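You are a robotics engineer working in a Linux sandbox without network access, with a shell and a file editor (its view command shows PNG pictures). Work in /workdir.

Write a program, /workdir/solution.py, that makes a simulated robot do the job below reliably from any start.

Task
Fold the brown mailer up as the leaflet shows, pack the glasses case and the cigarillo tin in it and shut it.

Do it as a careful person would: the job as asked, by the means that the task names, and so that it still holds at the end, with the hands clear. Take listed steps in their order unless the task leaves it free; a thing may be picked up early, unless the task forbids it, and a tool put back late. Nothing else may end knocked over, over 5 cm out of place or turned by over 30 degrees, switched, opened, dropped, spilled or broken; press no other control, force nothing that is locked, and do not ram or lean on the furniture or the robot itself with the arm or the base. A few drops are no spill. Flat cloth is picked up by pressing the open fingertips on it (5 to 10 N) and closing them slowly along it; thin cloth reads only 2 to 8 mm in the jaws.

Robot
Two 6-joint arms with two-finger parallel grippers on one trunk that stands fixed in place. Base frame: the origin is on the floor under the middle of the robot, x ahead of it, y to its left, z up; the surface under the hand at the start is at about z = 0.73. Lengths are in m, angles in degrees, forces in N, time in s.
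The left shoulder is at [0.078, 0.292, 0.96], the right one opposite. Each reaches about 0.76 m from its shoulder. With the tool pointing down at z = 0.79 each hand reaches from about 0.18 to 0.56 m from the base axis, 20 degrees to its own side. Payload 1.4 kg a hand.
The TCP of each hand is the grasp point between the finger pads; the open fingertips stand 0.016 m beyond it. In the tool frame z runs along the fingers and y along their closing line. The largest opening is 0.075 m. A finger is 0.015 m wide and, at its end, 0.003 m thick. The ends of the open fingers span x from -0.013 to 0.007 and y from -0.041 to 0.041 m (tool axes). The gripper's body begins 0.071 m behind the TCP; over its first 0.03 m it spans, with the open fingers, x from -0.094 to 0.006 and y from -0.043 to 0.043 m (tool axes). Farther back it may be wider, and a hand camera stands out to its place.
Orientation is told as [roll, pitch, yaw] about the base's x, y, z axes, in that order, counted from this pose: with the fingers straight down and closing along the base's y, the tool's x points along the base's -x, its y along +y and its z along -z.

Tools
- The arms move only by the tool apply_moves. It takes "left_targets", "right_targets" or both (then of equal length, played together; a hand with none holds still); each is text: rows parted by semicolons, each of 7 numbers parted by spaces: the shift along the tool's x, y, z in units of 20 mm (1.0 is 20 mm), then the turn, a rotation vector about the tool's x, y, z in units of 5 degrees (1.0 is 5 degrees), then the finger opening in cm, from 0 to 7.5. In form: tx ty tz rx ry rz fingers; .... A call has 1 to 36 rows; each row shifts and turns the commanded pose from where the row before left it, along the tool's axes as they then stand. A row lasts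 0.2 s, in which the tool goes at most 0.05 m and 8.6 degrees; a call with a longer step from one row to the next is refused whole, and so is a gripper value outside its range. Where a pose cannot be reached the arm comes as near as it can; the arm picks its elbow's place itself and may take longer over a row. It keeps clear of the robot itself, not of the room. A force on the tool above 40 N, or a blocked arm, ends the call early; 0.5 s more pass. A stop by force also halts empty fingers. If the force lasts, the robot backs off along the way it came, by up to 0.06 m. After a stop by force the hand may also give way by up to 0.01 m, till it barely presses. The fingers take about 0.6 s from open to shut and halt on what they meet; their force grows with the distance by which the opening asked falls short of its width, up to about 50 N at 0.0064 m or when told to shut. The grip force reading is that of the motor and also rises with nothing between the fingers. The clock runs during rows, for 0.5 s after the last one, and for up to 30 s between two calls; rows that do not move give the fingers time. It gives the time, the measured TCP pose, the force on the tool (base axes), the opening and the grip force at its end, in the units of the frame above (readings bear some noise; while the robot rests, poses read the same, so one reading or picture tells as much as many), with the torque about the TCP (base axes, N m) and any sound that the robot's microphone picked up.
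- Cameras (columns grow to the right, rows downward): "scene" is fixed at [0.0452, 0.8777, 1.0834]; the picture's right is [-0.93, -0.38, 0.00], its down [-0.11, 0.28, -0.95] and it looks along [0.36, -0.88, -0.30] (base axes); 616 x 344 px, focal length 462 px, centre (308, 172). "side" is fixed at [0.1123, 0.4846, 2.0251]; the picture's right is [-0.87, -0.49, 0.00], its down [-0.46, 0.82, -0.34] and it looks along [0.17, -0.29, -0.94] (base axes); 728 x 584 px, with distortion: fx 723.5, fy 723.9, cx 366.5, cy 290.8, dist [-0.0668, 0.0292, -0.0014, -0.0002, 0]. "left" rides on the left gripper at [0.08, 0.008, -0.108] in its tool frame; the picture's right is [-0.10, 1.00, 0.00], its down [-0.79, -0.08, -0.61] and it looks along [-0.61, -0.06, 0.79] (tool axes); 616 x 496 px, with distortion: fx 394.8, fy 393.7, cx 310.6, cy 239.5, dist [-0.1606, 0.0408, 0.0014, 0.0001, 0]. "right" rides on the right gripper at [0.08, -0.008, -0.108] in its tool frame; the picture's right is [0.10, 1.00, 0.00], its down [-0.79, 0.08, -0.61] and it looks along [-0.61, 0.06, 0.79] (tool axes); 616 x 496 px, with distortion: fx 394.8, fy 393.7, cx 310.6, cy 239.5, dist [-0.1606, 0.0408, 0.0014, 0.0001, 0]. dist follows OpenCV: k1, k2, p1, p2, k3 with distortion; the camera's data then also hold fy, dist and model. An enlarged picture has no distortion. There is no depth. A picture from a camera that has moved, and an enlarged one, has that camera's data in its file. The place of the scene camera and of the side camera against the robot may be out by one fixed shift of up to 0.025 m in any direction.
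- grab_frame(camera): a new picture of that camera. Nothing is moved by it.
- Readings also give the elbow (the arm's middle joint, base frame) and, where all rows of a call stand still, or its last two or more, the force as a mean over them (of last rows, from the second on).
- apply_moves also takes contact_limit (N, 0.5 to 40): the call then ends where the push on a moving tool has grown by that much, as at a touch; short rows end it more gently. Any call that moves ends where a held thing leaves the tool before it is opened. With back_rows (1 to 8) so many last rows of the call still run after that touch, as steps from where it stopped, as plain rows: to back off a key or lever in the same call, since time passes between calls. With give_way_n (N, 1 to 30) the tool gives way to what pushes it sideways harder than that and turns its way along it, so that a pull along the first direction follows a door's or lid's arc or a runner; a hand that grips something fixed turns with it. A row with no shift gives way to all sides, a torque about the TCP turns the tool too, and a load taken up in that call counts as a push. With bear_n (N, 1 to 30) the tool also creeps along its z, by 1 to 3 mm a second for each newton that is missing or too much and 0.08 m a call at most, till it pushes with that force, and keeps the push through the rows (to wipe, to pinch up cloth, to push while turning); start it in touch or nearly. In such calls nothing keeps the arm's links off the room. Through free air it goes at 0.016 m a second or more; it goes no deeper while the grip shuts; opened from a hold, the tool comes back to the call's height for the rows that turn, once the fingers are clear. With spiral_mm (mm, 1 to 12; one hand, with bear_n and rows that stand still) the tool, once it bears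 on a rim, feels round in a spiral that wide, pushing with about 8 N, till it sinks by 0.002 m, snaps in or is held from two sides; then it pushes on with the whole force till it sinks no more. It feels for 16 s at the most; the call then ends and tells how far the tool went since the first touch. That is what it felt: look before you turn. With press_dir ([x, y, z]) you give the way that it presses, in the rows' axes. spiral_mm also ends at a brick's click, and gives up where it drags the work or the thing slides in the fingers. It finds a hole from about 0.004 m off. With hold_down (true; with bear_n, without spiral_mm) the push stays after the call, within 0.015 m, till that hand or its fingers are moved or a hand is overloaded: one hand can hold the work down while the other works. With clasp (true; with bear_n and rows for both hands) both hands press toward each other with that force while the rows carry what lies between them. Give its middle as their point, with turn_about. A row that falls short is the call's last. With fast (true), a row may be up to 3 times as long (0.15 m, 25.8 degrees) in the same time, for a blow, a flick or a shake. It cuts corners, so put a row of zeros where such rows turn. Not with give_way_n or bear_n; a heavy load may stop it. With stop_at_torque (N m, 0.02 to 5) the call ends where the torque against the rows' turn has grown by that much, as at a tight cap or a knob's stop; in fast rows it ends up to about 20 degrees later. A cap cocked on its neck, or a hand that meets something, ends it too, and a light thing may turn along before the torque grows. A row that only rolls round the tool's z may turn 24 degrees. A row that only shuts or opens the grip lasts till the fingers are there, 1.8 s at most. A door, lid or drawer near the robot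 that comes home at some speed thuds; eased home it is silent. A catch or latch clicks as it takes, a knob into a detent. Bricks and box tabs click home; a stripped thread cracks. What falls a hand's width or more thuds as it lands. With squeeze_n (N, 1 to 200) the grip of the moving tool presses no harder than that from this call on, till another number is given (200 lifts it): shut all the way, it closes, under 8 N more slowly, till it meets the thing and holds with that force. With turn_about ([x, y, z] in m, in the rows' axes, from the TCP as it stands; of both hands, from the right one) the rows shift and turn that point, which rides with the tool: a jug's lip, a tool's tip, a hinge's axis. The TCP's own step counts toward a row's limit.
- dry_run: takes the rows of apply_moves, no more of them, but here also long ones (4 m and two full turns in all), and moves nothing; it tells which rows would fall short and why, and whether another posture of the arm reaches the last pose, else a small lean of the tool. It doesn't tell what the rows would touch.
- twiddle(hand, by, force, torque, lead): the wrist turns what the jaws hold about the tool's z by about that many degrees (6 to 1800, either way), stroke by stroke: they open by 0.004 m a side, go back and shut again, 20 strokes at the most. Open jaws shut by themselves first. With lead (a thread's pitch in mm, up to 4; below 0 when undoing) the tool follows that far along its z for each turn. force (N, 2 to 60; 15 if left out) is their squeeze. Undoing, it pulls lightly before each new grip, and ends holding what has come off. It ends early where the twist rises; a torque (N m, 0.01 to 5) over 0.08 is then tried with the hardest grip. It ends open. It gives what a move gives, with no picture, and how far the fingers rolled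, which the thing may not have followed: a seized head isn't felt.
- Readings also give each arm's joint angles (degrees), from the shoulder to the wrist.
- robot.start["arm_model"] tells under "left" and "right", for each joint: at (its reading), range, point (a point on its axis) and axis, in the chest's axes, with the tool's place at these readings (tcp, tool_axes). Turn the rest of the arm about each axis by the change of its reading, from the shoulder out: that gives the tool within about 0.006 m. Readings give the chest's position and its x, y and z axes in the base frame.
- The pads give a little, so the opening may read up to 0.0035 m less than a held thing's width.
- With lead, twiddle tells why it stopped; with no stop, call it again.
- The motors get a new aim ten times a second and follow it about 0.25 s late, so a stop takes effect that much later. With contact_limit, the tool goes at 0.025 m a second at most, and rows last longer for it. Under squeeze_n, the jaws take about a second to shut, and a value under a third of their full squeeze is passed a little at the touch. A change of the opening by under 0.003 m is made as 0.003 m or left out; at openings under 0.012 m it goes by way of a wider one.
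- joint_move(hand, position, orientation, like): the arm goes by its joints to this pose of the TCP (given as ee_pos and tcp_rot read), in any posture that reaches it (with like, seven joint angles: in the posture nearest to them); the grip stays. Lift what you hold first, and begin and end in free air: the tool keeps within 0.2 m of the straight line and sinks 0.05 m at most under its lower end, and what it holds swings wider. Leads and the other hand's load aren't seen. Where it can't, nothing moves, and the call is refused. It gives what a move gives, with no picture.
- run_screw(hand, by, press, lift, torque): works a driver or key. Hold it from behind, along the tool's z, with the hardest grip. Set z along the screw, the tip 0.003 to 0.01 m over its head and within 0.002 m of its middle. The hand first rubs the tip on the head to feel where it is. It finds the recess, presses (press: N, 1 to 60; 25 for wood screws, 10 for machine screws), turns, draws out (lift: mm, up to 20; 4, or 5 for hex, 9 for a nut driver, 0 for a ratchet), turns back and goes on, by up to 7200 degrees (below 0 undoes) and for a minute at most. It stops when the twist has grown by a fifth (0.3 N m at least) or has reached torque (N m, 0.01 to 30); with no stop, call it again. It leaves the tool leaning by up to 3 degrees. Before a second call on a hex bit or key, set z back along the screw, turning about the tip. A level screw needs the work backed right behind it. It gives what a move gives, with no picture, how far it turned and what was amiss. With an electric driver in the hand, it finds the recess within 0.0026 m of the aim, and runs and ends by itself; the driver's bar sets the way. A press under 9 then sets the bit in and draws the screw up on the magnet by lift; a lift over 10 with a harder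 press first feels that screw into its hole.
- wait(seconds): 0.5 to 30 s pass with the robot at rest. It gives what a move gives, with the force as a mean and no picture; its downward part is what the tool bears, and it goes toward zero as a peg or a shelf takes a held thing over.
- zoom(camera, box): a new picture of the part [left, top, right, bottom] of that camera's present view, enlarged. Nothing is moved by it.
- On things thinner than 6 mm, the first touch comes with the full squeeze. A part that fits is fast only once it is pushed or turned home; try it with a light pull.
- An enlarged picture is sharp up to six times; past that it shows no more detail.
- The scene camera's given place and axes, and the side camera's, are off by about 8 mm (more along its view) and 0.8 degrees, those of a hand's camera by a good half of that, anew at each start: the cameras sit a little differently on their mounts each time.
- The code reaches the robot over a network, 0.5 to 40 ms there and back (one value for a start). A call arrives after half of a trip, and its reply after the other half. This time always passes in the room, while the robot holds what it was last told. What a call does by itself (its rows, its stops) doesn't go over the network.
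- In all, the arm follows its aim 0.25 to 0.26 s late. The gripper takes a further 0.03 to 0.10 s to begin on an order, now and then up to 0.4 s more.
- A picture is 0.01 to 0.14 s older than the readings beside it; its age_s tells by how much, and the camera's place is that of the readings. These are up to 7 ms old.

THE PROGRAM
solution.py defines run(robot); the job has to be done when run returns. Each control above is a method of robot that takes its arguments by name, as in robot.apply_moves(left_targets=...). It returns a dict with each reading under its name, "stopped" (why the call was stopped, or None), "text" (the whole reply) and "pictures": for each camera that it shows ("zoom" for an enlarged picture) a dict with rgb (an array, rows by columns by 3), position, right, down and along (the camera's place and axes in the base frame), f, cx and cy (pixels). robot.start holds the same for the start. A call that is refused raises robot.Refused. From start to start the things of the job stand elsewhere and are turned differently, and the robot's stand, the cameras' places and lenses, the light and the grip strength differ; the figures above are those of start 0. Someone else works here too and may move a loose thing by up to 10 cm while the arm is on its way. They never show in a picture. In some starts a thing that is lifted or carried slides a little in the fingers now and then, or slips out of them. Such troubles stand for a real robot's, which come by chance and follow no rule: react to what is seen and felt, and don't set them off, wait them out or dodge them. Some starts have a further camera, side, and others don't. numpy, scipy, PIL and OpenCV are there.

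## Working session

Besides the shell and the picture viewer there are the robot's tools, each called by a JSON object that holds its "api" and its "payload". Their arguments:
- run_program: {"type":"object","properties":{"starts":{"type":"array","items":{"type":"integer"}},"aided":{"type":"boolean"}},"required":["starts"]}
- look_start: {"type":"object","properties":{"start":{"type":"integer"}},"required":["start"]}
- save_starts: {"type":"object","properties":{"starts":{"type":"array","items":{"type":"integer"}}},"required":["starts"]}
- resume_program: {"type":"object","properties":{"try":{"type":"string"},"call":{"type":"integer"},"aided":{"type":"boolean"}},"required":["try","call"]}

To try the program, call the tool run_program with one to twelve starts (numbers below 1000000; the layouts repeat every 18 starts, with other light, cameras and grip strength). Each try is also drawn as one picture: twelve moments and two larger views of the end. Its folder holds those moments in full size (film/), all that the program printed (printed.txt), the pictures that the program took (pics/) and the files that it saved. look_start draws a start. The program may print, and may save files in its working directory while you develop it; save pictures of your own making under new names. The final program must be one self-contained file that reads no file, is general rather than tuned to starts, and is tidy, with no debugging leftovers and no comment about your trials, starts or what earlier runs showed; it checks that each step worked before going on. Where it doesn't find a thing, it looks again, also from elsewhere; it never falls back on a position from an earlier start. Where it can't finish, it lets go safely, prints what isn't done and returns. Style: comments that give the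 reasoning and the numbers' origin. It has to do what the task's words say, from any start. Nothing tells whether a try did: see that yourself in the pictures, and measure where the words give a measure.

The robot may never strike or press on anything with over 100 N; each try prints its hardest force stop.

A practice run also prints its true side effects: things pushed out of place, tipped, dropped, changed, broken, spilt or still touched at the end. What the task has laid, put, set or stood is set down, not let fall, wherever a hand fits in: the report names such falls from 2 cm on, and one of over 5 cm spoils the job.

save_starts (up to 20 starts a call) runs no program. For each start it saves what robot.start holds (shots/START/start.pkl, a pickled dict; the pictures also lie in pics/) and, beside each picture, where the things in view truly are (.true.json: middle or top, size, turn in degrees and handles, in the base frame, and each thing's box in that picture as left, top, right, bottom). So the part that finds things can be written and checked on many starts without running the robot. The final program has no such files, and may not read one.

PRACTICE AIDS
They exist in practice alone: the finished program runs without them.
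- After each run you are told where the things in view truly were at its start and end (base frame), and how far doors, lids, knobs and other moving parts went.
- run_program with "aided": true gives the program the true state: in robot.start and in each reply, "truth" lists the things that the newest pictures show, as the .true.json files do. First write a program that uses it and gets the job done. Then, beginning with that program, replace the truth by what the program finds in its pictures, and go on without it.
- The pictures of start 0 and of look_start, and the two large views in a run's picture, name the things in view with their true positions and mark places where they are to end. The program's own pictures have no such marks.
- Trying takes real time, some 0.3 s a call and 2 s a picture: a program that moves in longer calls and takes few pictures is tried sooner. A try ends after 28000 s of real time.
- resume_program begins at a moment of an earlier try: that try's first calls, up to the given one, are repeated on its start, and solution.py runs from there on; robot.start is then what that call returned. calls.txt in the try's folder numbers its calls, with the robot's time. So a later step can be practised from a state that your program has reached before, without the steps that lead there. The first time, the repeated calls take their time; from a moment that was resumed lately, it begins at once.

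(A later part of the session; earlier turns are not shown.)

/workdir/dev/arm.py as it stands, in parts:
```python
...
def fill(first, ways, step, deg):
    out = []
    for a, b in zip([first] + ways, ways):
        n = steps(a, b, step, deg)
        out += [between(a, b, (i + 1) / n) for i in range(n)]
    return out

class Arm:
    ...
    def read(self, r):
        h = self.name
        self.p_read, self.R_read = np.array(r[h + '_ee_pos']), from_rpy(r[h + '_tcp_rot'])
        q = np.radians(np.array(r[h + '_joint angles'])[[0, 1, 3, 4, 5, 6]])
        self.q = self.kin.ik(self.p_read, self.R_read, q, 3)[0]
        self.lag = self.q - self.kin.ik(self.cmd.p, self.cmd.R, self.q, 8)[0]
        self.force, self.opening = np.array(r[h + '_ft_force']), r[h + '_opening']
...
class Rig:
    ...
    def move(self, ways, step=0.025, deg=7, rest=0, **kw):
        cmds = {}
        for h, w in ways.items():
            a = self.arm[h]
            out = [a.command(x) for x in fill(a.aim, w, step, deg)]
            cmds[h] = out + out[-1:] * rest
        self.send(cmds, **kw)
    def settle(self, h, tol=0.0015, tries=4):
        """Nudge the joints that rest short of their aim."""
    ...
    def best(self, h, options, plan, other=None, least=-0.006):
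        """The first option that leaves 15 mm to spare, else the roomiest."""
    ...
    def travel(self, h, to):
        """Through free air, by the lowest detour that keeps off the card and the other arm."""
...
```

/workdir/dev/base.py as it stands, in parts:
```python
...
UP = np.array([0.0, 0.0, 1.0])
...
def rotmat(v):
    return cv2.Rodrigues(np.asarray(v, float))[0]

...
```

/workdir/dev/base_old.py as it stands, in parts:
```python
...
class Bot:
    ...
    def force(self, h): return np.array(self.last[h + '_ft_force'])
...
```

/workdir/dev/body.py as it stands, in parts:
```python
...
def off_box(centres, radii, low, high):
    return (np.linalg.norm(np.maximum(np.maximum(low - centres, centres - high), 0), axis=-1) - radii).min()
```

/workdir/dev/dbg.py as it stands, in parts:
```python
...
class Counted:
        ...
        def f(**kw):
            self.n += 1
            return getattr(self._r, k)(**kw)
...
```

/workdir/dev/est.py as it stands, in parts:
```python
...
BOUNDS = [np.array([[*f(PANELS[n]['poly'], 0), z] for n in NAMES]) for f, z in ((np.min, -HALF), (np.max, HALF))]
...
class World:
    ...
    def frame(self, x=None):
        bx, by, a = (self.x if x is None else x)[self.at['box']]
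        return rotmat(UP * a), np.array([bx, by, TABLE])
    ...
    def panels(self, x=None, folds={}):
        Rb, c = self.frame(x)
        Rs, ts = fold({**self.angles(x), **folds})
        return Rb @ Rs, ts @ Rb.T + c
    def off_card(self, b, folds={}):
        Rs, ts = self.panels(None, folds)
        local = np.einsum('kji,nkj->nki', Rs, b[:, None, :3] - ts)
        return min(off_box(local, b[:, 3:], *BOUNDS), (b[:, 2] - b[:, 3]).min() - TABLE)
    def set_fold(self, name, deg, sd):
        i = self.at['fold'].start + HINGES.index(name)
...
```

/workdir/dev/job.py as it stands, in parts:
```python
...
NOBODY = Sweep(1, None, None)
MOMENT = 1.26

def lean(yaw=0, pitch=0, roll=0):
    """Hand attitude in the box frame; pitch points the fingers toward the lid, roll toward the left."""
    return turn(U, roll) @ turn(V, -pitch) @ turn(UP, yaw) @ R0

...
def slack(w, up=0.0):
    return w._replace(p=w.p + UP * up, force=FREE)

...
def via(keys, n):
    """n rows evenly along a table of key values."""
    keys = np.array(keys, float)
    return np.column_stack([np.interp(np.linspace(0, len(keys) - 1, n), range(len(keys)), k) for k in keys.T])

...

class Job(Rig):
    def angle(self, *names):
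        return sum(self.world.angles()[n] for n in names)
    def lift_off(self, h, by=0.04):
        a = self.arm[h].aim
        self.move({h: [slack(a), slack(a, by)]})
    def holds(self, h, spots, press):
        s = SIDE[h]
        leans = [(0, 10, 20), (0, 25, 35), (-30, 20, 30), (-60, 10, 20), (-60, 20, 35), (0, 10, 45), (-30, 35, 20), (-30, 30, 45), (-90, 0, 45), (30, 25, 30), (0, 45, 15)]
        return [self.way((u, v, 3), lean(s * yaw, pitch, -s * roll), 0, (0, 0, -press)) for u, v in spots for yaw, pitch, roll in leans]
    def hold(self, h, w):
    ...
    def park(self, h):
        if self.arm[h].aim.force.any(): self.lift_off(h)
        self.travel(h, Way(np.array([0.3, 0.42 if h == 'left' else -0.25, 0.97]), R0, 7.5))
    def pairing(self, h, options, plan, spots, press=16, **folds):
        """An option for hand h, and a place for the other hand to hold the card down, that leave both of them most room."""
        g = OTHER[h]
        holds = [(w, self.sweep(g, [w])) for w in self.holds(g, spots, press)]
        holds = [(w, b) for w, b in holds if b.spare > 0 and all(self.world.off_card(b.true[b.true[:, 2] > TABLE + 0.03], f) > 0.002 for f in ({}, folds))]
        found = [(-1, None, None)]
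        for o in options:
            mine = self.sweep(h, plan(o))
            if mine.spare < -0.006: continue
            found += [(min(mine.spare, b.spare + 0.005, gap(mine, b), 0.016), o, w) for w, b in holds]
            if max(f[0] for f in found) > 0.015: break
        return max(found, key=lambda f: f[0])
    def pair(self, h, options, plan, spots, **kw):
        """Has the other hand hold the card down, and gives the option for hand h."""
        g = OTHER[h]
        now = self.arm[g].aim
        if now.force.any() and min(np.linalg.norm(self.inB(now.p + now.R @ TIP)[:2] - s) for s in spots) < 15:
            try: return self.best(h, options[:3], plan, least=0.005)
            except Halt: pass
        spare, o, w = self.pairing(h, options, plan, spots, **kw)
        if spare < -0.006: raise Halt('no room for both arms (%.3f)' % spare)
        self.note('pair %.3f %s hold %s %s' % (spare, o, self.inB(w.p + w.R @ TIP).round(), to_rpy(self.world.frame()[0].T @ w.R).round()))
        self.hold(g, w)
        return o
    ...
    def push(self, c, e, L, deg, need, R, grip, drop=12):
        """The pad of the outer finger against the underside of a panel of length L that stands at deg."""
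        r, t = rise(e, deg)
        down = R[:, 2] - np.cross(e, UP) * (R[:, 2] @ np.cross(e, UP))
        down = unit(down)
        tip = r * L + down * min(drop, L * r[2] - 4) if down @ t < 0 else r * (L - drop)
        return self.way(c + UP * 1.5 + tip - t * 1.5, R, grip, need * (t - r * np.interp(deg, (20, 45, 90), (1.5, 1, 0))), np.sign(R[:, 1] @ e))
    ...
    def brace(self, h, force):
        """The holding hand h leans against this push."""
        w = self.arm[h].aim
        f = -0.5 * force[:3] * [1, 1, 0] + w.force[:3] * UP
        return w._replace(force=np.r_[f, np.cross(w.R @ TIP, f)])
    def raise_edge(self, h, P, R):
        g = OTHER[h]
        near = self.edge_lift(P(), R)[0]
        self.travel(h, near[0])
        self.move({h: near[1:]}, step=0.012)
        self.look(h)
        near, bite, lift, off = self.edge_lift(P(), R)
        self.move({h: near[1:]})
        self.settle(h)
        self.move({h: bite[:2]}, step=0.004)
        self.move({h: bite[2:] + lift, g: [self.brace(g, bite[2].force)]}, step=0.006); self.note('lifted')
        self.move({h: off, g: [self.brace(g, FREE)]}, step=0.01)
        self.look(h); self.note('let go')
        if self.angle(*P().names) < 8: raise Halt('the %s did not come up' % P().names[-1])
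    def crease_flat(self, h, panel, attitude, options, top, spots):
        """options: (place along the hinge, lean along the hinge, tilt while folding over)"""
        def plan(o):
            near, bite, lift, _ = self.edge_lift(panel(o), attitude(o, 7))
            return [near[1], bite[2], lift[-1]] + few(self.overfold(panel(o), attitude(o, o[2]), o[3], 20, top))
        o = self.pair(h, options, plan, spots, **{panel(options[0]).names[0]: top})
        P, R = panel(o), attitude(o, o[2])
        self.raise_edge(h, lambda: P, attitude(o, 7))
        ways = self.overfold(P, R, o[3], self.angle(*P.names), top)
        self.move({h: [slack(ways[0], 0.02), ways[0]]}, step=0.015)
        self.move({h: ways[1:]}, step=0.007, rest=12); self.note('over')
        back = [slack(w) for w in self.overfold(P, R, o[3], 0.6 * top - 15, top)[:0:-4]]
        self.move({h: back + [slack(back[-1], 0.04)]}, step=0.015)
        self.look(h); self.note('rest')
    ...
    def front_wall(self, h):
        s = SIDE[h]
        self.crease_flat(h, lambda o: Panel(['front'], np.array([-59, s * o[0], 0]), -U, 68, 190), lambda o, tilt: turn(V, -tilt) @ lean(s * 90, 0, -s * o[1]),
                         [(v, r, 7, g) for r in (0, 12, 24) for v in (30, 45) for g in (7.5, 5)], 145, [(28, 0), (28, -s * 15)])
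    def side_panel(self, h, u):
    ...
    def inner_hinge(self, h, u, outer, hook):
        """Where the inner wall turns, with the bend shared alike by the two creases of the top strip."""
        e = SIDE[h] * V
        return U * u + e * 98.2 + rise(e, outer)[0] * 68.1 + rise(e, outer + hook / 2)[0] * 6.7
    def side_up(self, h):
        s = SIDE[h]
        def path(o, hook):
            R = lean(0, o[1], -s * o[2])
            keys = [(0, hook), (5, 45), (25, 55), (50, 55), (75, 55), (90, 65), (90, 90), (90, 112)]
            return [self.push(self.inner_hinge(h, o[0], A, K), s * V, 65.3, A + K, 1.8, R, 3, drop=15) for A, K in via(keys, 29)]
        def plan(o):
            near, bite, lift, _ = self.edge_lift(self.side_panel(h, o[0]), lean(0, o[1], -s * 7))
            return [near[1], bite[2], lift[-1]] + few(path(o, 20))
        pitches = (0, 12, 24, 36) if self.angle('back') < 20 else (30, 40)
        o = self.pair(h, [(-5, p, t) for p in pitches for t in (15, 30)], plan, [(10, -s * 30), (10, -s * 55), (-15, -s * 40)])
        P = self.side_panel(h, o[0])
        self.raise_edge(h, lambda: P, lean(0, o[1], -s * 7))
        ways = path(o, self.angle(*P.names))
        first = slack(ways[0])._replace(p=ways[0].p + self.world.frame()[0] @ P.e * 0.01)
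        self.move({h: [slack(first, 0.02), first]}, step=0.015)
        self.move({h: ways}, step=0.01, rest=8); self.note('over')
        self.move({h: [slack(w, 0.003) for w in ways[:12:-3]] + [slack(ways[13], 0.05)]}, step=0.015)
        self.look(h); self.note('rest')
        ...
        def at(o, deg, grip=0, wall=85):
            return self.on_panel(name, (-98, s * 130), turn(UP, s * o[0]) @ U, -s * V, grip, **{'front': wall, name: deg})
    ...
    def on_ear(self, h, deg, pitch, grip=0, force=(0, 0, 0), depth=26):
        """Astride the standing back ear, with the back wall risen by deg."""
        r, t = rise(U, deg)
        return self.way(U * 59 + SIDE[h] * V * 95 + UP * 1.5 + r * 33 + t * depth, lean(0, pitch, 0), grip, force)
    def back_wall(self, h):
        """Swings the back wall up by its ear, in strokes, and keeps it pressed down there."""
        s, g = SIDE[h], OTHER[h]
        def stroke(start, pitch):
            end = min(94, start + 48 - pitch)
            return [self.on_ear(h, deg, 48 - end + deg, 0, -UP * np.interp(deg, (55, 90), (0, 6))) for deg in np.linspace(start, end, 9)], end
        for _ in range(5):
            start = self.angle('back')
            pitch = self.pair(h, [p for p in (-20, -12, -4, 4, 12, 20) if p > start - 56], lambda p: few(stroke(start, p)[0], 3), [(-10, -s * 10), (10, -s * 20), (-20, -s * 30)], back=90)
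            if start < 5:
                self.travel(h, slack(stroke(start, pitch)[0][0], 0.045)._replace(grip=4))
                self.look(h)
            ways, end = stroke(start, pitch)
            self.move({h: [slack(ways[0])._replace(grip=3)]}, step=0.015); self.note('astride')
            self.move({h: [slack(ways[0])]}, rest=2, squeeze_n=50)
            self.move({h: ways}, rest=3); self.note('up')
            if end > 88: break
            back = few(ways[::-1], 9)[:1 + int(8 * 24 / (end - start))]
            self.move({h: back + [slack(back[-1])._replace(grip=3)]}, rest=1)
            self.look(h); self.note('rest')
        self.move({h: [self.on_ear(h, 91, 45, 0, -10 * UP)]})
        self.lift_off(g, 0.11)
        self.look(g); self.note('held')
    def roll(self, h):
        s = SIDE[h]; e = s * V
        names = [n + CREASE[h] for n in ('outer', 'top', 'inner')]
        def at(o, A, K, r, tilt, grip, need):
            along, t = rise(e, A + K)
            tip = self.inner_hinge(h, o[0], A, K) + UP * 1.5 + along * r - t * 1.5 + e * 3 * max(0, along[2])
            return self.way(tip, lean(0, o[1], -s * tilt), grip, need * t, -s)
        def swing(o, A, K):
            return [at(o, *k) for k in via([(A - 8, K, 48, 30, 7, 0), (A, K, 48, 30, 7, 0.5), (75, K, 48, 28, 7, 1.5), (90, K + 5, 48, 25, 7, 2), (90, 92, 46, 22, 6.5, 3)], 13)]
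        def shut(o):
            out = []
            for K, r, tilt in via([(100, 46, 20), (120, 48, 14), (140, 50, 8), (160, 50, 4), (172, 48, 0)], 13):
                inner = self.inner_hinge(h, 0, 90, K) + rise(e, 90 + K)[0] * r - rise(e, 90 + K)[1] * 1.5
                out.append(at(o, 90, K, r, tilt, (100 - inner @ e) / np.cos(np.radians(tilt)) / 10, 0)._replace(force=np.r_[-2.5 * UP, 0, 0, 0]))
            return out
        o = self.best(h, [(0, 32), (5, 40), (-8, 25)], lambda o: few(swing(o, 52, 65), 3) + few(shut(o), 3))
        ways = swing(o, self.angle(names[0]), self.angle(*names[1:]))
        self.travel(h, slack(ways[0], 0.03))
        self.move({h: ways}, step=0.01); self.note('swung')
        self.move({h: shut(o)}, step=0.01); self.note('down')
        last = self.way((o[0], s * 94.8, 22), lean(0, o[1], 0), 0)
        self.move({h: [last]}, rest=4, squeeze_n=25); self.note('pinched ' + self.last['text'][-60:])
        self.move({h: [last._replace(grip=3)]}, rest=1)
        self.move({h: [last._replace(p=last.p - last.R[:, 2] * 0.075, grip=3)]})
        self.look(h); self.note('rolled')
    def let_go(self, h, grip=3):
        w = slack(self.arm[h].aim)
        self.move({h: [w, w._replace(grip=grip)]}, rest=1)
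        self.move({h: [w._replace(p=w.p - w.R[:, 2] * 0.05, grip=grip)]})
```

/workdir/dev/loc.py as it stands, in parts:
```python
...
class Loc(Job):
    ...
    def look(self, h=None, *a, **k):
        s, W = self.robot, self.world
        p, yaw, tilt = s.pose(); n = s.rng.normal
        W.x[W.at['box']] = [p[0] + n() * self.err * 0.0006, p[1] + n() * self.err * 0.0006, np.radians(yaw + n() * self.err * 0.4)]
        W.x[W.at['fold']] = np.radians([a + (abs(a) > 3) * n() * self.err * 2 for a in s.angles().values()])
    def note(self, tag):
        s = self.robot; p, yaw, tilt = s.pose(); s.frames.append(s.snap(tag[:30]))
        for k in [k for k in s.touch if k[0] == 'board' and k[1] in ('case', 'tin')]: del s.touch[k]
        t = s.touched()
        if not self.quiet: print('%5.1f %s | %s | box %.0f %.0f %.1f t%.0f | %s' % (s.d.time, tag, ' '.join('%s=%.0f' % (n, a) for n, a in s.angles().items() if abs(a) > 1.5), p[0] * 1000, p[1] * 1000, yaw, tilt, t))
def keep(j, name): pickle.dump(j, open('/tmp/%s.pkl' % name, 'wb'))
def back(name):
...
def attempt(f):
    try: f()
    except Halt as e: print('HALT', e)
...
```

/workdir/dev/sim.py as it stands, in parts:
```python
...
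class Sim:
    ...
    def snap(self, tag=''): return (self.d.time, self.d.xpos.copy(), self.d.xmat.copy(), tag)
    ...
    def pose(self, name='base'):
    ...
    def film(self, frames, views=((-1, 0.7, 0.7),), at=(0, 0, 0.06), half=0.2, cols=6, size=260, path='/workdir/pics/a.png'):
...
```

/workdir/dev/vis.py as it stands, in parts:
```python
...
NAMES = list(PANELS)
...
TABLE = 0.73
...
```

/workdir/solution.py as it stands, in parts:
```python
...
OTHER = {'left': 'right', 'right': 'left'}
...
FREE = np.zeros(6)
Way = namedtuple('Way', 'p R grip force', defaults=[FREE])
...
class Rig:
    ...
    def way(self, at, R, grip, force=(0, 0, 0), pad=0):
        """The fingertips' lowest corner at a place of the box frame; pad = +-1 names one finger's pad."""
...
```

View /workdir/pics/a.png

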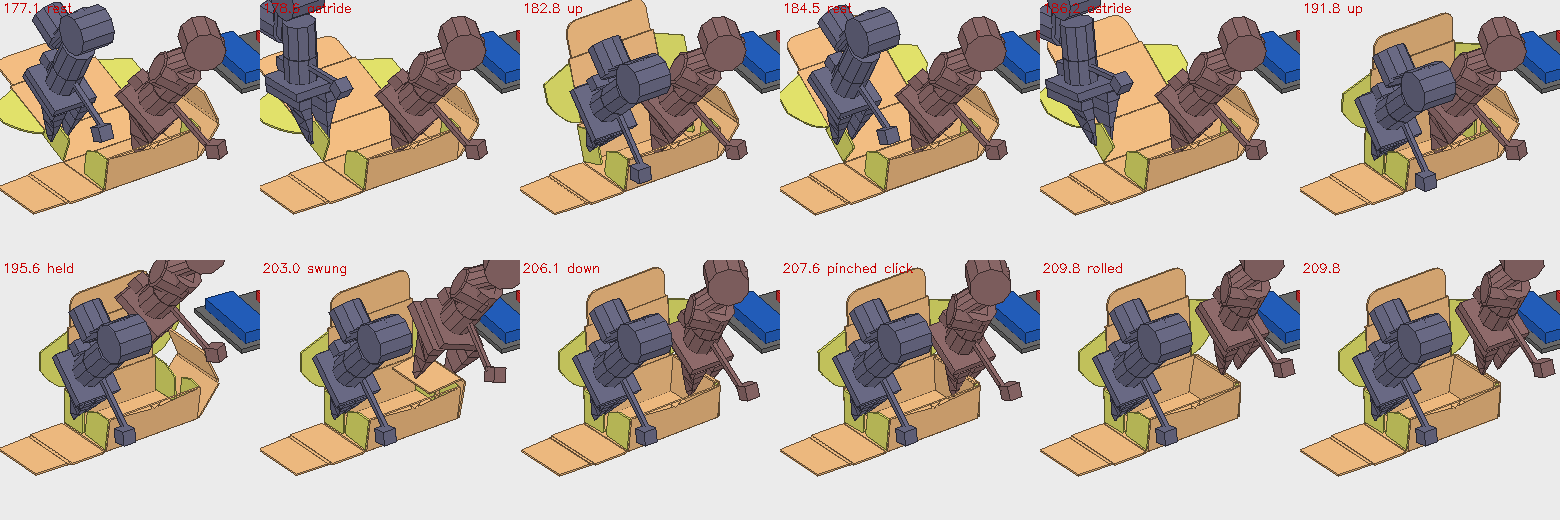

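```bash
cd /workdir && python3 - <<'E'
s=open('dev/job.py').read()
s=s.replace("""> 0.002 for f in ({}, folds))]""","""> 0.002 for f in [{}] + [{n: a * k for n, a in folds.items()} for k in (0.6, 0.8, 1)])]""")
s=s.replace("""        if now.force.any() and min(np""","""        if self.clamp == g: return self.best(h, options, plan)
        if now.force.any() and min(np""")
s=s.replace("""class Job(Rig):
""","""class Job(Rig):
    clamp = None
""")
s=s.replace("""            R = lean(0, o[1], -s * o[2])
            keys = [(0, hook), (5, 45), (25, 55), (50, 55), (75, 55), (90, 65), (90, 90), (90, 112)]
            return [self.push(self.inner_hinge(h, o[0], A, K), s * V, 65.3, A + K, 1.8, R, 3, drop=15) for A, K in via(keys, 29)]
""","""            keys = [(0, hook), (5, 45), (25, 55), (50, 55), (75, 55), (90, 65), (90, 90), (90, 112)]
            pitch = lambda A: np.interp(A, (0, 40), (o[1], max(o[1], 32 * (self.angle('back') > 20))))
            return [self.push(self.inner_hinge(h, o[0], A, K), s * V, 65.3, A + K, 1.8, lean(0, pitch(A), -s * o[2]), 3, drop=15) for A, K in via(keys, 29)]
""")
s=s.replace("""        pitches = (0, 12, 24, 36) if self.angle('back') < 20 else (30, 40)
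        o = self.pair(h, [(-5, p, t) for p in pitches for t in (15, 30)]""","""        o = self.pair(h, [(-5, p, t) for p in (0, 12, 24, 36) for t in (15, 30)]""")
s=s.replace("""        self.move({h: [last._replace(grip=3)]}, rest=1)
        self.move({h: [last._replace(p=last.p - last.R[:, 2] * 0.075, grip=3)]})
        self.look(h); self.note('rolled')
    def let_go(self, h, grip=3):
        w = slack(self.arm[h].aim)
        self.move({h: [w, w._replace(grip=grip)]}, rest=1)
        self.move({h: [w._replace(p=w.p - w.R[:, 2] * 0.05, grip=grip)]})
""","""        self.move({h: [self.way((o[0], s * 94.8, 22), lean(0, o[1], 0), 0, -8 * UP)]})
        self.clamp = h
    def let_go(self, h, grip=4, by=0.08):
        w = slack(self.arm[h].aim)
        self.move({h: [w, w._replace(grip=grip)]}, rest=1)
        self.move({h: [w._replace(p=w.p - w.R[:, 2] * by, grip=grip)]})
        if self.clamp == h: self.clamp = None
        self.look(h); self.note('free')
    def carried(self, w, pose):
        \"\"\"The way point w, moved along with the mailer from where that lies to this pose.\"\"\"
        Rb, c = self.world.frame()
        D = rotmat(UP * pose[2]) @ Rb.T
        return Way(np.r_[pose[:2], TABLE] + D @ (w.p - c), D @ w.R, w.grip, np.r_[D @ w.force[:3], D @ w.force[3:]])
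    def drag(self, h, goal):
        self.park(OTHER[h])
        def path(o):
            now = self.world.x[self.world.at['box']]
            return [self.carried(self.on_ear(h, 0, o, 0, -UP), now + (goal - now) * t) for t in np.linspace(0, 1, 5)]
        o = self.best(h, [0, 12, 24, -12, 36], path)
        self.travel(h, slack(self.on_ear(h, 0, o, 4), 0.045))
        self.look(h)
        self.move({h: [self.on_ear(h, 0, o, 4)]}, step=0.015)
        self.move({h: [self.on_ear(h, 0, o)]}, rest=2, squeeze_n=50)
        self.move({h: path(o)}, step=0.012, deg=3)
        self.settle(h)
        self.world.x[self.world.at['box']] = goal
        self.let_go(h, by=0.05)
""")
s=s.replace("""        self.lift_off(g, 0.11)
        self.look(g); self.note('held')""","""        self.lift_off(g, 0.11)
        self.clamp = h
        self.look(g); self.note('held')""")
open('dev/job.py','w').write(s)
E
cat > /tmp/t2.py <<'E'
exec(open('/workdir/dev/loc.py').read())
import sys
L,R_='left','right'
steps_=[('back_ear',L),('drag',L,np.array([0.385,0.14,np.radians(-3)])),('front_wall',L),('front_ear',L),('back_ear',R_),('front_ear',R_),('side_up',R_),('back_wall',L),('roll',R_),('let_go',L),('side_up',L),('roll',L),('let_go',L),('let_go',R_)]
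k0=int(sys.argv[1]) if len(sys.argv)>1 else 0
j=Loc(Sim(2)) if k0==0 else back('a%d'%k0); s=j.robot
def go():
    for k,(f,*a) in list(enumerate(steps_))[k0:]:
        print('--',k,f,a[0]); getattr(j,f)(*a); keep(j,'a%d'%(k+1))
attempt(go)
s.film(([f for f in s.frames if f[3][:4] in ('over','astr','rest','up','held','swun','down','pinc','free')]+[s.snap()])[-12:],half=0.22)
E
python3 /tmp/t2.py | cut -c1-260 | sed 's/fearL=8. bearL=.. fearR=8. bearR=..//'
```

```text
-- 0 back_ear left
  0.1 pair 0.016 (88, 0, 10, 3) hold [ 34. -20.   4.] [20. -9. -3.] |  | box 346 140 -16.0 t0 | 
 15.7 lifted | bearL=51 | box 346 140 -16.0 t0 | base/Rfm0:17.2 Lfp0/table:7.1 bearL/Lfp0:6.4
 17.2 let go | bearL=24 | box 346 140 -16.0 t0 | base/Rfm0:18.5 bearL/Lfp0:3.6
 26.9 over | bearL=151 | box 346 140 -16.0 t0 | base/Rfm0:34.7 bearL/Lfm0:0.3 bearL/Lfp0:2.3
 29.2 rest | bearL=88 | box 346 140 -16.0 t0 | base/Rfm0:24.4 bearL/Lfp0:1.6
-- 1 drag left
 34.0 best 0.064 0 | bearL=88 | box 346 140 -16.0 t0 | base/Rfm0:17.6
 44.6 free | bearL=88 | box 385 141 -3.0 t0 | bearL/Lfp0:21.0 bearL/Lfp1:16.9 bearL/Lfm0:21.0 bearL/Lfm1:14.4
-- 2 front_wall left
 44.6 pair 0.015 (30, 24, 7, 7.5) hold [ 32. -15.   4.] [20. -9. -3.] | bearL=88 | box 385 141 -3.0 t0 | 
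 59.4 lifted | front=45 bearL=88 | box 386 141 -3.1 t0 | base/Rfm0:23.3 front/Lfp0:11.7
 61.1 let go | front=17 bearL=88 | box 386 141 -3.1 t0 | base/Rfm0:24.1 front/Lfp0:7.1
 70.6 over | front=128 bearL=88 | box 412 139 -5.8 t0 | base/Rfm0:53.8 front/Lfp0:6.5 fearL/outerL:1.8 fearR/outerR:1.8
 73.1 rest | front=76 bearL=88 | box 413 138 -5.9 t0 | base/Rfm0:42.3 front/Lfp0:4.5
-- 3 front_ear left
 73.1 pair 0.016 (0, 0) hold [ 32. -52.   3.] [ 38.  -4. -38.] | front=76 bearL=88 | box 413 138 -5.9 t0 | 
 81.8 astride | front=76 bearL=88 | box 414 140 -5.9 t0 | base/Rfm0:19.6
 89.6 over | front=76 fearL=148 bearL=88 | box 414 140 -6.0 t0 | base/Rfm0:19.7 fearL/Lfp0:59.0 fearL/Lfp1:51.4 fearL/Lfm0:21.5 fearL/Lfm1:13.3
 94.2 rest | front=76 fearL=86 bearL=88 | box 414 140 -6.0 t0 | base/Rfm0:19.6 fearL/Lfp0:19.0 fearL/Lfp1:10.1 fearL/Lfm0:13.5 fearL/Lfm1:13.0
-- 4 back_ear right
 94.2 pair 0.016 (88, 12, 25, 3) hold [34. 20.  4.] [-20.  -9.   3.] | front=76 fearL=86 bearL=88 | box 414 140 -6.0 t0 | 
107.6 lifted | front=76 fearL=86 bearL=88 bearR=43 | box 414 140 -5.9 t0 | base/Rfm0:17.7 base/Lfp0:17.6 Rfm0/table:3.0 bearR/Rfm0:5.2
109.1 let go | front=76 fearL=86 bearL=88 bearR=16 | box 414 140 -5.9 t0 | base/Lfp0:23.1 bearR/Rfm0:3.9
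119.0 over | front=76 fearL=86 bearL=88 bearR=151 | box 414 141 -5.8 t0 | base/Lfp0:24.2 bearR/Rfm0:2.1
121.3 rest | front=76 fearL=86 bearL=88 bearR=88 | box 414 141 -5.8 t0 | base/Lfp0:60.5 bearR/Rfm0:1.7
-- 5 front_ear right
121.3 pair 0.016 (15, 50) hold [34. 20.  4.] [-20.  -9.   3.] | front=76 fearL=86 bearL=88 bearR=88 | box 414 141 -5.8 t0 | 
129.4 astride | front=76 fearL=86 bearL=88 bearR=88 | box 414 140 -5.8 t0 | base/Lfp0:17.4
136.6 over | front=76 fearL=86 bearL=88 fearR=148 bearR=88 | box 413 141 -6.0 t0 | base/Lfp0:27.9 fearR/Rfm0:25.5 fearR/Rfp0:24.3
141.2 rest | front=76  | box 413 140 -6.0 t0 | base/Lfp0:17.7 fearR/Rfp0:21.1 fearR/Rfm0:22.5
-- 6 side_up right
141.2 pair 0.016 (-5, 0, 15) hold [14. 30.  4.] [-20.  -9.   3.] | front=76  | box 413 140 -6.0 t0 | 
155.2 lifted | front=76  topR=29 innerR=37 | box 413 141 -6.0 t0 | base/Lfp0:17.5 Rfm0/table:5.3 innerR/Rfm0:7.3
157.3 let go | front=76  topR=3 innerR=10 | box 413 141 -6.0 t0 | base/Lfp0:18.2 innerR/Rfm0:4.4
170.2 over | front=77  outerR=87 topR=66 innerR=50 | box 413 142 -6.0 t0 | base/Lfp0:25.3 innerR/Rfp0:0.1 innerR/Rfm0:3.8 fearR/outerR:0.9 fearR/topR:5.1 fearR/innerR:4.3
173.9 rest | front=76  outerR=50 topR=38 innerR=25 | box 413 143 -6.1 t0 | base/Lfp0:24.2 fearR/outerR:0.4 fearR/topR:1.4 fearR/innerR:2.9 innerR/Rfm0:2.7
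-- 7 back_wall left
173.9 pair 0.016 -4 hold [-8. -8.  6.] [  3. -40.  52.] | front=76  outerR=50 topR=38 innerR=25 | box 413 143 -6.1 t0 | 
188.1 astride | front=76  outerR=50 topR=38 innerR=25 | box 413 143 -6.1 t0 | base/Lfp0:18.6 base/Rfm0:17.8
192.3 up | front=76 back=51  outerR=50 topR=38 innerR=25 | box 413 143 -5.9 t0 | base/Rfm0:20.9 bearL/Lfp0:18.3 bearL/Lfm0:16.4 bearL/Lfp1:15.1 bearL/Lfm1:14.9
194.0 rest | front=76 back=22 lid=-2  outerR=50 topR=38 innerR=25 | box 413 143 -5.8 t0 | base/Rfm0:24.4 bearL/Lfp0:15.9 bearL/Lfp1:19.8 bearL/Lfm0:15.1 bearL/Lfm1:20.6
194.0 best 0.019 -4 | front=76 back=22 lid=-2  outerR=50 topR=38 innerR=25 | box 413 143 -5.8 t0 | 
195.5 astride | front=76 back=22 lid=-2  outerR=50 topR=38 innerR=25 | box 413 143 -5.8 t0 | base/Rfm0:17.1
199.7 up | front=76 back=72  outerR=50 topR=38 innerR=25 | box 412 144 -5.3 t0 | base/Rfm0:24.9 bearL/Lfp0:16.2 bearL/Lfp1:19.8 bearL/Lfm0:22.9 bearL/Lfm1:17.4
201.4 rest | front=76 back=37 lid=-2  outerR=50 topR=38 innerR=25 | box 412 144 -5.3 t0 | base/Rfm0:23.2 bearL/Lfp0:16.1 bearL/Lfp1:20.2 bearL/Lfm0:23.2 bearL/Lfm1:18.6
201.4 best 0.019 -12 | front=76 back=37 lid=-2  outerR=50 topR=38 innerR=25 | box 412 144 -5.3 t0 | 
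203.1 astride | front=76 back=37 lid=-2  outerR=50 topR=38 innerR=25 | box 412 144 -5.3 t0 | base/Rfm0:17.0
208.7 up | front=76 back=92  outerR=50 topR=38 innerR=25 | box 412 144 -5.0 t0 | base/Rfm0:25.0 bearL/Lfp0:19.1 bearL/Lfp1:18.9 bearL/Lfm0:25.8 bearL/Lfm1:14.2 bearR/outerR:0.2
212.3 held | front=76 back=89  outerR=50 topR=38 innerR=25 | box 411 144 -4.9 t0 | base/Rfm0:20.5 bearL/Lfp0:16.5 bearL/Lfp1:17.6 bearL/Lfm0:24.8 bearL/Lfm1:15.6
-- 8 roll right
212.3 best 0.043 (0, 32) | front=76 back=89  outerR=50 topR=38 innerR=25 | box 411 144 -4.9 t0 | 
220.3 swung | front=76 back=90 fearL=86 bearL=90 fearR=93 bearR=89 outerR=80 topR=60 innerR=45 | box 411 144 -4.8 t0 | bearL/Lfp0:16.5 bearL/Lfp1:17.3 bearL/Lfm0:23.0 bearL/Lfm1:16.0 innerR/Rfp0:2.6 fearR/innerR:3.3
223.4 down | front=78 back=89 fearL=86 bearL=89 fearR=91 bearR=90 outerR=90 topR=56 innerR=112 | box 412 143 -3.8 t0 | fearR/innerR:57.2 bearL/Lfp0:21.6 bearL/Lfp1:18.3 bearL/Lfm0:29.7 bearL/Lfm1:18.0 innerR/Rfp0:7.9 outerR/Rfm0:11.4 bearR/outerR:3.2 fearR/top
224.9 pinched click | front=79 back=88 fearL=86 bearL=89 fearR=90 bearR=90 outerR=90 topR=60 innerR=120 | box 411 145 -4.1 t0 | fearR/topR:241.8 fearR/innerR:123.7 bearL/Lfp0:17.6 bearL/Lfp1:19.2 bearL/Lfm0:21.9 bearL/Lfm1:16.9 bearR/outerR:4.5 outerR/Rfm1:31.
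-- 9 let_go left
229.0 free | front=81 back=82 fearL=86 bearL=88 fearR=90 bearR=90 outerR=90 topR=62 innerR=117 | box 411 145 -4.0 t0 | fearR/topR:131.8 fearR/innerR:51.5 bearL/Lfp0:21.5 bearL/Lfp1:19.2 bearL/Lfm0:17.5 bearL/Lfm1:17.2 bearR/outerR:2.6 bearR/innerR:25.7 outerR/
-- 10 side_up left
229.0 best 0.032 (-5, 0, 30) | front=81 back=82 fearL=86 bearL=88 fearR=90 bearR=90 outerR=90 topR=62 innerR=117 | box 411 145 -4.0 t0 | 
238.3 lifted | front=82 back=82 lid=-2 fearL=86 bearL=88 topL=15 innerL=15 fearR=90 bearR=90 outerR=90 topR=63 innerR=117 | box 414 145 -5.4 t5 | fearR/topR:22.1 fearR/innerR:16.1 bearR/outerR:16.3 bearR/innerR:15.1 outerR/Rfm0:27.0 outerR/Rfm1:27.8 innerR/Rfp
240.4 let go | front=82 back=82 fearL=86 bearL=88 fearR=90 bearR=90 outerR=90 topR=62 innerR=118 | box 416 145 -5.9 t1 | fearR/outerR:13.1 fearR/topR:4.6 fearR/innerR:15.0 Lfm3/wingL:7.1 bearR/outerR:15.7 bearR/topR:8.6 bearR/innerR:15.6 innerL/Lfp0:4.5 outerR
HALT the innerL did not come up
```

```bash
cd /workdir && python3 - <<'E'
s=open('dev/job.py').read()
s=s.replace("""        if self.clamp == g: return self.best(h, options, plan)
""","")
s=s.replace("""class Job(Rig):
    clamp = None
""","""class Job(Rig):
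""")
s=s.replace("""        self.clamp = h
        self.look(g); self.note('held')""","""        self.look(g); self.note('held')""")
s=s.replace("""        self.move({h: [self.way((o[0], s * 94.8, 22), lean(0, o[1], 0), 0, -8 * UP)]})
        self.clamp = h
""","""        self.let_go(h)
""")
s=s.replace("""        if self.clamp == h: self.clamp = None
""","")
s=s.replace("""    def raise_edge(self, h, P, R):
        g = OTHER[h]
""","""    def work(self, h, ways, step, rest=0):
        \"\"\"Hand h pushes along these way points while the holding hand leans against each push.\"\"\"
        ways = fill(self.arm[h].aim, ways, step, 7)
        self.move({h: ways, OTHER[h]: [self.brace(OTHER[h], w.force) for w in ways]}, step=0.05, deg=8, rest=rest)
    def raise_edge(self, h, P, R):
""")
s=s.replace("""        self.move({h: bite[2:] + lift, g: [self.brace(g, bite[2].force)]}, step=0.006); self.note('lifted')
        self.move({h: off, g: [self.brace(g, FREE)]}, step=0.01)
""","""        self.work(h, bite[2:] + lift, 0.006); self.note('lifted')
        self.work(h, off, 0.01)
""")
s=s.replace("""        self.move({h: ways[1:]}, step=0.007, rest=12); self.note('over')""","""        self.work(h, ways[1:], 0.007, rest=12); self.note('over')""")
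s=s.replace("""        self.move({h: back + [slack(back[-1], 0.04)]}, step=0.015)""","""        self.work(h, back + [slack(back[-1], 0.04)], 0.015)""")
s=s.replace("for g in (7.5, 5)], 145,","for g in (7.5, 5)], 155,")
s=s.replace("""        self.move({h: ways}, step=0.01, rest=8); self.note('over')
        self.move({h: [slack(w, 0.003) for w in ways[:12:-3]] + [slack(ways[13], 0.05)]}, step=0.015)""","""        self.work(h, ways, 0.01, rest=8); self.note('over')
        self.work(h, [slack(w, 0.003) for w in ways[:12:-3]] + [slack(ways[13], 0.05)], 0.015)""")
s=s.replace("""            pitch = lambda A: np.interp(A, (0, 40), (o[1], max(o[1], 32 * (self.angle('back') > 20))))
""","")
s=s.replace("lean(0, pitch(A), -s * o[2])","lean(0, o[1], -s * o[2])")
s=s.replace("""            if mine.spare < -0.006: continue
""","""            if mine.spare < -0.006: continue
            if self.angle('back') > 60: mine = mine._replace(spare=min(mine.spare, self.world.off_card(mine.true, only=LID) + 0.01))
""")
s=s.replace("MOMENT = 1.26\n","MOMENT = 1.26\nLID = ('lid', 'flap', 'wingL', 'wingR')\n")
open('dev/job.py','w').write(s)
s=open('dev/est.py').read()
s=s.replace("""    def off_card(self, b, folds={}):
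        Rs, ts = self.panels(None, folds)
        local = np.einsum('kji,nkj->nki', Rs, b[:, None, :3] - ts)
        return min(off_box(local, b[:, 3:], *BOUNDS), (b[:, 2] - b[:, 3]).min() - TABLE)
""","""    def off_card(self, b, folds={}, only=None):
        Rs, ts = self.panels(None, folds)
        k = [NAMES.index(n) for n in only or NAMES]
        local = np.einsum('kji,nkj->nki', Rs[k], b[:, None, :3] - ts[k])
        return min(off_box(local, b[:, 3:], BOUNDS[0][k], BOUNDS[1][k]), 1 if only else (b[:, 2] - b[:, 3]).min() - TABLE)
""")
open('dev/est.py','w').write(s)
E
sed -i "s/,('let_go',L),('let_go',R_)\]/]/" /tmp/t2.py
python3 /tmp/t2.py 2| sed 's/fearL=8. bearL=.. fearR=8. bearR=..//' | cut -c1-230 | grep -v -e astride -e 'best' -e 'let go'
```

```text
-- 2 front_wall left
 44.6 pair 0.016 (30, 24, 7, 5) hold [ 32. -15.   4.] [20. -9. -3.] | bearL=88 | box 385 141 -3.0 t0 | 
 59.6 lifted | front=45 bearL=88 | box 385 141 -3.1 t0 | base/Rfm0:23.9 front/Lfp0:11.6
 73.2 over | front=132 fearL=-3 bearL=88 fearR=-3 | box 416 138 -5.5 t0 | base/Rfm0:71.9 front/Lfp0:10.0 fearR/outerR:3.6 fearL/outerL:3.5
 75.7 rest | front=79 bearL=88 | box 417 138 -5.5 t0 | base/Rfm0:29.7 front/Lfp0:6.0 front/Rfm2:8.1 fearL/outerL:0.1 fearR/outerR:0.1
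-- 3 front_ear left
 75.7 pair 0.016 (0, 0) hold [ 34. -50.   4.] [20. -9. -3.] | front=79 bearL=88 | box 417 138 -5.5 t0 | 
 91.4 over | front=79 fearL=148 bearL=88 | box 417 139 -5.6 t0 | base/Rfm0:18.5 fearL/Lfp0:20.3 fearL/Lfp1:13.8 fearL/Lfm0:15.6 fearL/Lfm1:28.6
 96.0 rest | front=79 fearL=86 bearL=88 | box 417 139 -5.6 t0 | base/Rfm0:17.5 fearL/Lfp0:19.7 fearL/Lfp1:9.5 fearL/Lfm0:14.9 fearL/Lfm1:11.3
-- 4 back_ear right
 96.0 pair 0.016 (88, 24, 10, 3) hold [34. 20.  4.] [-20.  -9.   3.] | front=79 fearL=86 bearL=88 | box 417 139 -5.6 t0 | 
108.8 lifted | front=79 fearL=86 bearL=88 bearR=28 | box 417 139 -5.6 t0 | base/Rfm0:17.5 base/Lfp0:41.7 Rfm0/table:1.8 bearR/Rfm0:5.5
120.0 over | front=79 fearL=86 bearL=88 bearR=152 | box 417 140 -5.5 t0 | base/Lfp0:24.1 bearR/Rfp0:0.6 bearR/Rfm0:2.5
122.3 rest | front=79 fearL=86 bearL=88 bearR=89 | box 417 140 -5.5 t0 | base/Lfp0:24.2 bearR/Rfm0:1.6
-- 5 front_ear right
122.3 pair 0.016 (15, 50) hold [34. 20.  4.] [-20.  -9.   3.] | front=79 fearL=86 bearL=88 bearR=89 | box 417 140 -5.5 t0 | 
137.2 over | front=79 fearL=86 bearL=88 fearR=148 bearR=89 | box 417 139 -5.6 t0 | base/Lfp0:27.5 fearR/Rfm0:25.4 fearR/Rfp0:24.4
141.8 rest | front=79  | box 417 139 -5.6 t0 | base/Lfp0:17.6 fearR/Rfp0:21.7 fearR/Rfm0:21.8
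-- 6 side_up right
141.8 pair 0.016 (-5, 0, 15) hold [14. 30.  4.] [-20.  -9.   3.] | front=79  | box 417 139 -5.6 t0 | 
156.0 lifted | front=79  topR=29 innerR=38 | box 417 139 -5.6 t0 | base/Lfp0:17.6 Rfm0/table:3.5 innerR/Rfm0:7.3
171.0 over | front=80  outerR=87 topR=76 innerR=41 | box 417 140 -5.6 t0 | base/Lfp0:20.6 innerR/Rfp0:0.1 innerR/Rfm0:4.1 fearR/outerR:0.7 fearR/topR:7.6
174.7 rest | front=79  outerR=50 topR=43 innerR=17 | box 417 141 -5.7 t0 | base/Lfp0:24.9 fearR/outerR:0.2 fearR/topR:0.9 innerR/Rfm0:2.4
-- 7 back_wall left
174.7 pair 0.016 -4 hold [-8. -8.  6.] [  3. -40.  52.] | front=79  outerR=50 topR=43 innerR=17 | box 417 141 -5.7 t0 | 
194.3 up | front=79 back=51  outerR=50 topR=43 innerR=17 | box 416 141 -5.4 t0 | base/Rfm0:20.4 bearL/Lfp0:16.2 bearL/Lfm0:15.6 bearL/Lfp1:15.2 bearL/Lfm1:14.9
196.0 rest | front=79 back=22 lid=-2  outerR=50 topR=43 innerR=17 | box 416 141 -5.3 t0 | base/Rfm0:22.8 bearL/Lfp0:15.8 bearL/Lfp1:19.9 bearL/Lfm0:15.2 bearL/Lfm1:21.0
201.7 up | front=79 back=72  outerR=50 topR=43 innerR=17 | box 416 142 -4.8 t0 | base/Rfm0:25.1 bearL/Lfp0:16.1 bearL/Lfp1:19.5 bearL/Lfm0:23.9 bearL/Lfm1:17.1
203.4 rest | front=79 back=37 lid=-2  outerR=50 topR=43 innerR=17 | box 416 142 -4.8 t0 | base/Rfm0:21.1 bearL/Lfp0:16.2 bearL/Lfp1:19.9 bearL/Lfm0:20.4 bearL/Lfm1:18.4
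210.7 up | front=79 back=92  outerR=50 topR=43 innerR=17 | box 415 142 -4.5 t0 | base/Rfm0:25.0 bearL/Lfp0:20.3 bearL/Lfp1:19.0 bearL/Lfm0:26.4 bearL/Lfm1:13.1 innerR/wingR:0.1
214.3 held | front=79 back=89  outerR=50 topR=43 innerR=17 | box 415 142 -4.5 t0 | base/Rfm0:20.6 bearL/Lfp0:16.4 bearL/Lfp1:19.2 bearL/Lfm0:25.0 bearL/Lfm1:15.3
-- 8 roll right
222.3 swung | front=79 back=90 fearL=86 bearL=89 fearR=93 bearR=89 outerR=79 topR=68 innerR=37 | box 415 142 -4.3 t0 | bearL/Lfp0:16.5 bearL/Lfp1:18.0 bearL/Lfm0:23.5 bearL/Lfm1:15.2 innerR/Rfp0:2.5 fearR/innerR:2.9
225.4 down | front=81 back=88 fearL=86 bearL=88 fearR=92 bearR=90 outerR=90 topR=70 innerR=101 | box 416 141 -2.8 t0 | fearR/innerR:17.8 bearL/Lfp0:20.3 bearL/Lfp1:20.4 bearL/Lfm0:17.9 bearL/Lfm1:21.6 outerR/Rfm0:9.1 innerR/Rfp0:5
226.9 pinched click | front=82 back=88 fearL=86 bearL=89 fearR=90 bearR=90 outerR=90 topR=70 innerR=110 | box 415 143 -3.7 t0 | fearR/topR:33.5 fearR/innerR:15.9 bearL/Lfp0:16.2 bearL/Lfp1:19.0 bearL/Lfm0:23.7 bearL/Lfm1:17.9 inne
229.3 free | front=82 back=88 fearL=86 bearL=89 fearR=90 bearR=90 outerR=89 topR=69 innerR=100 | box 415 143 -3.6 t0 | fearR/topR:13.6 fearR/innerR:4.2 bearL/Lfp0:22.0 bearL/Lfp1:19.3 bearL/Lfm0:17.2 bearL/Lfm1:21.1 bearR/outerR:0
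-- 9 let_go left
232.3 free | front=81 back=81 fearL=86 bearL=88 fearR=90 bearR=90 outerR=89 topR=67 innerR=101 | box 414 143 -3.8 t0 | fearR/outerR:1.1 fearR/innerR:1.7 bearL/Lfp0:15.5 bearL/Lfp1:19.9 bearL/Lfm0:24.4 bearL/Lfm1:20.6 bearR/outerR:
-- 10 side_up left
HALT no room for both arms (-0.010)
```

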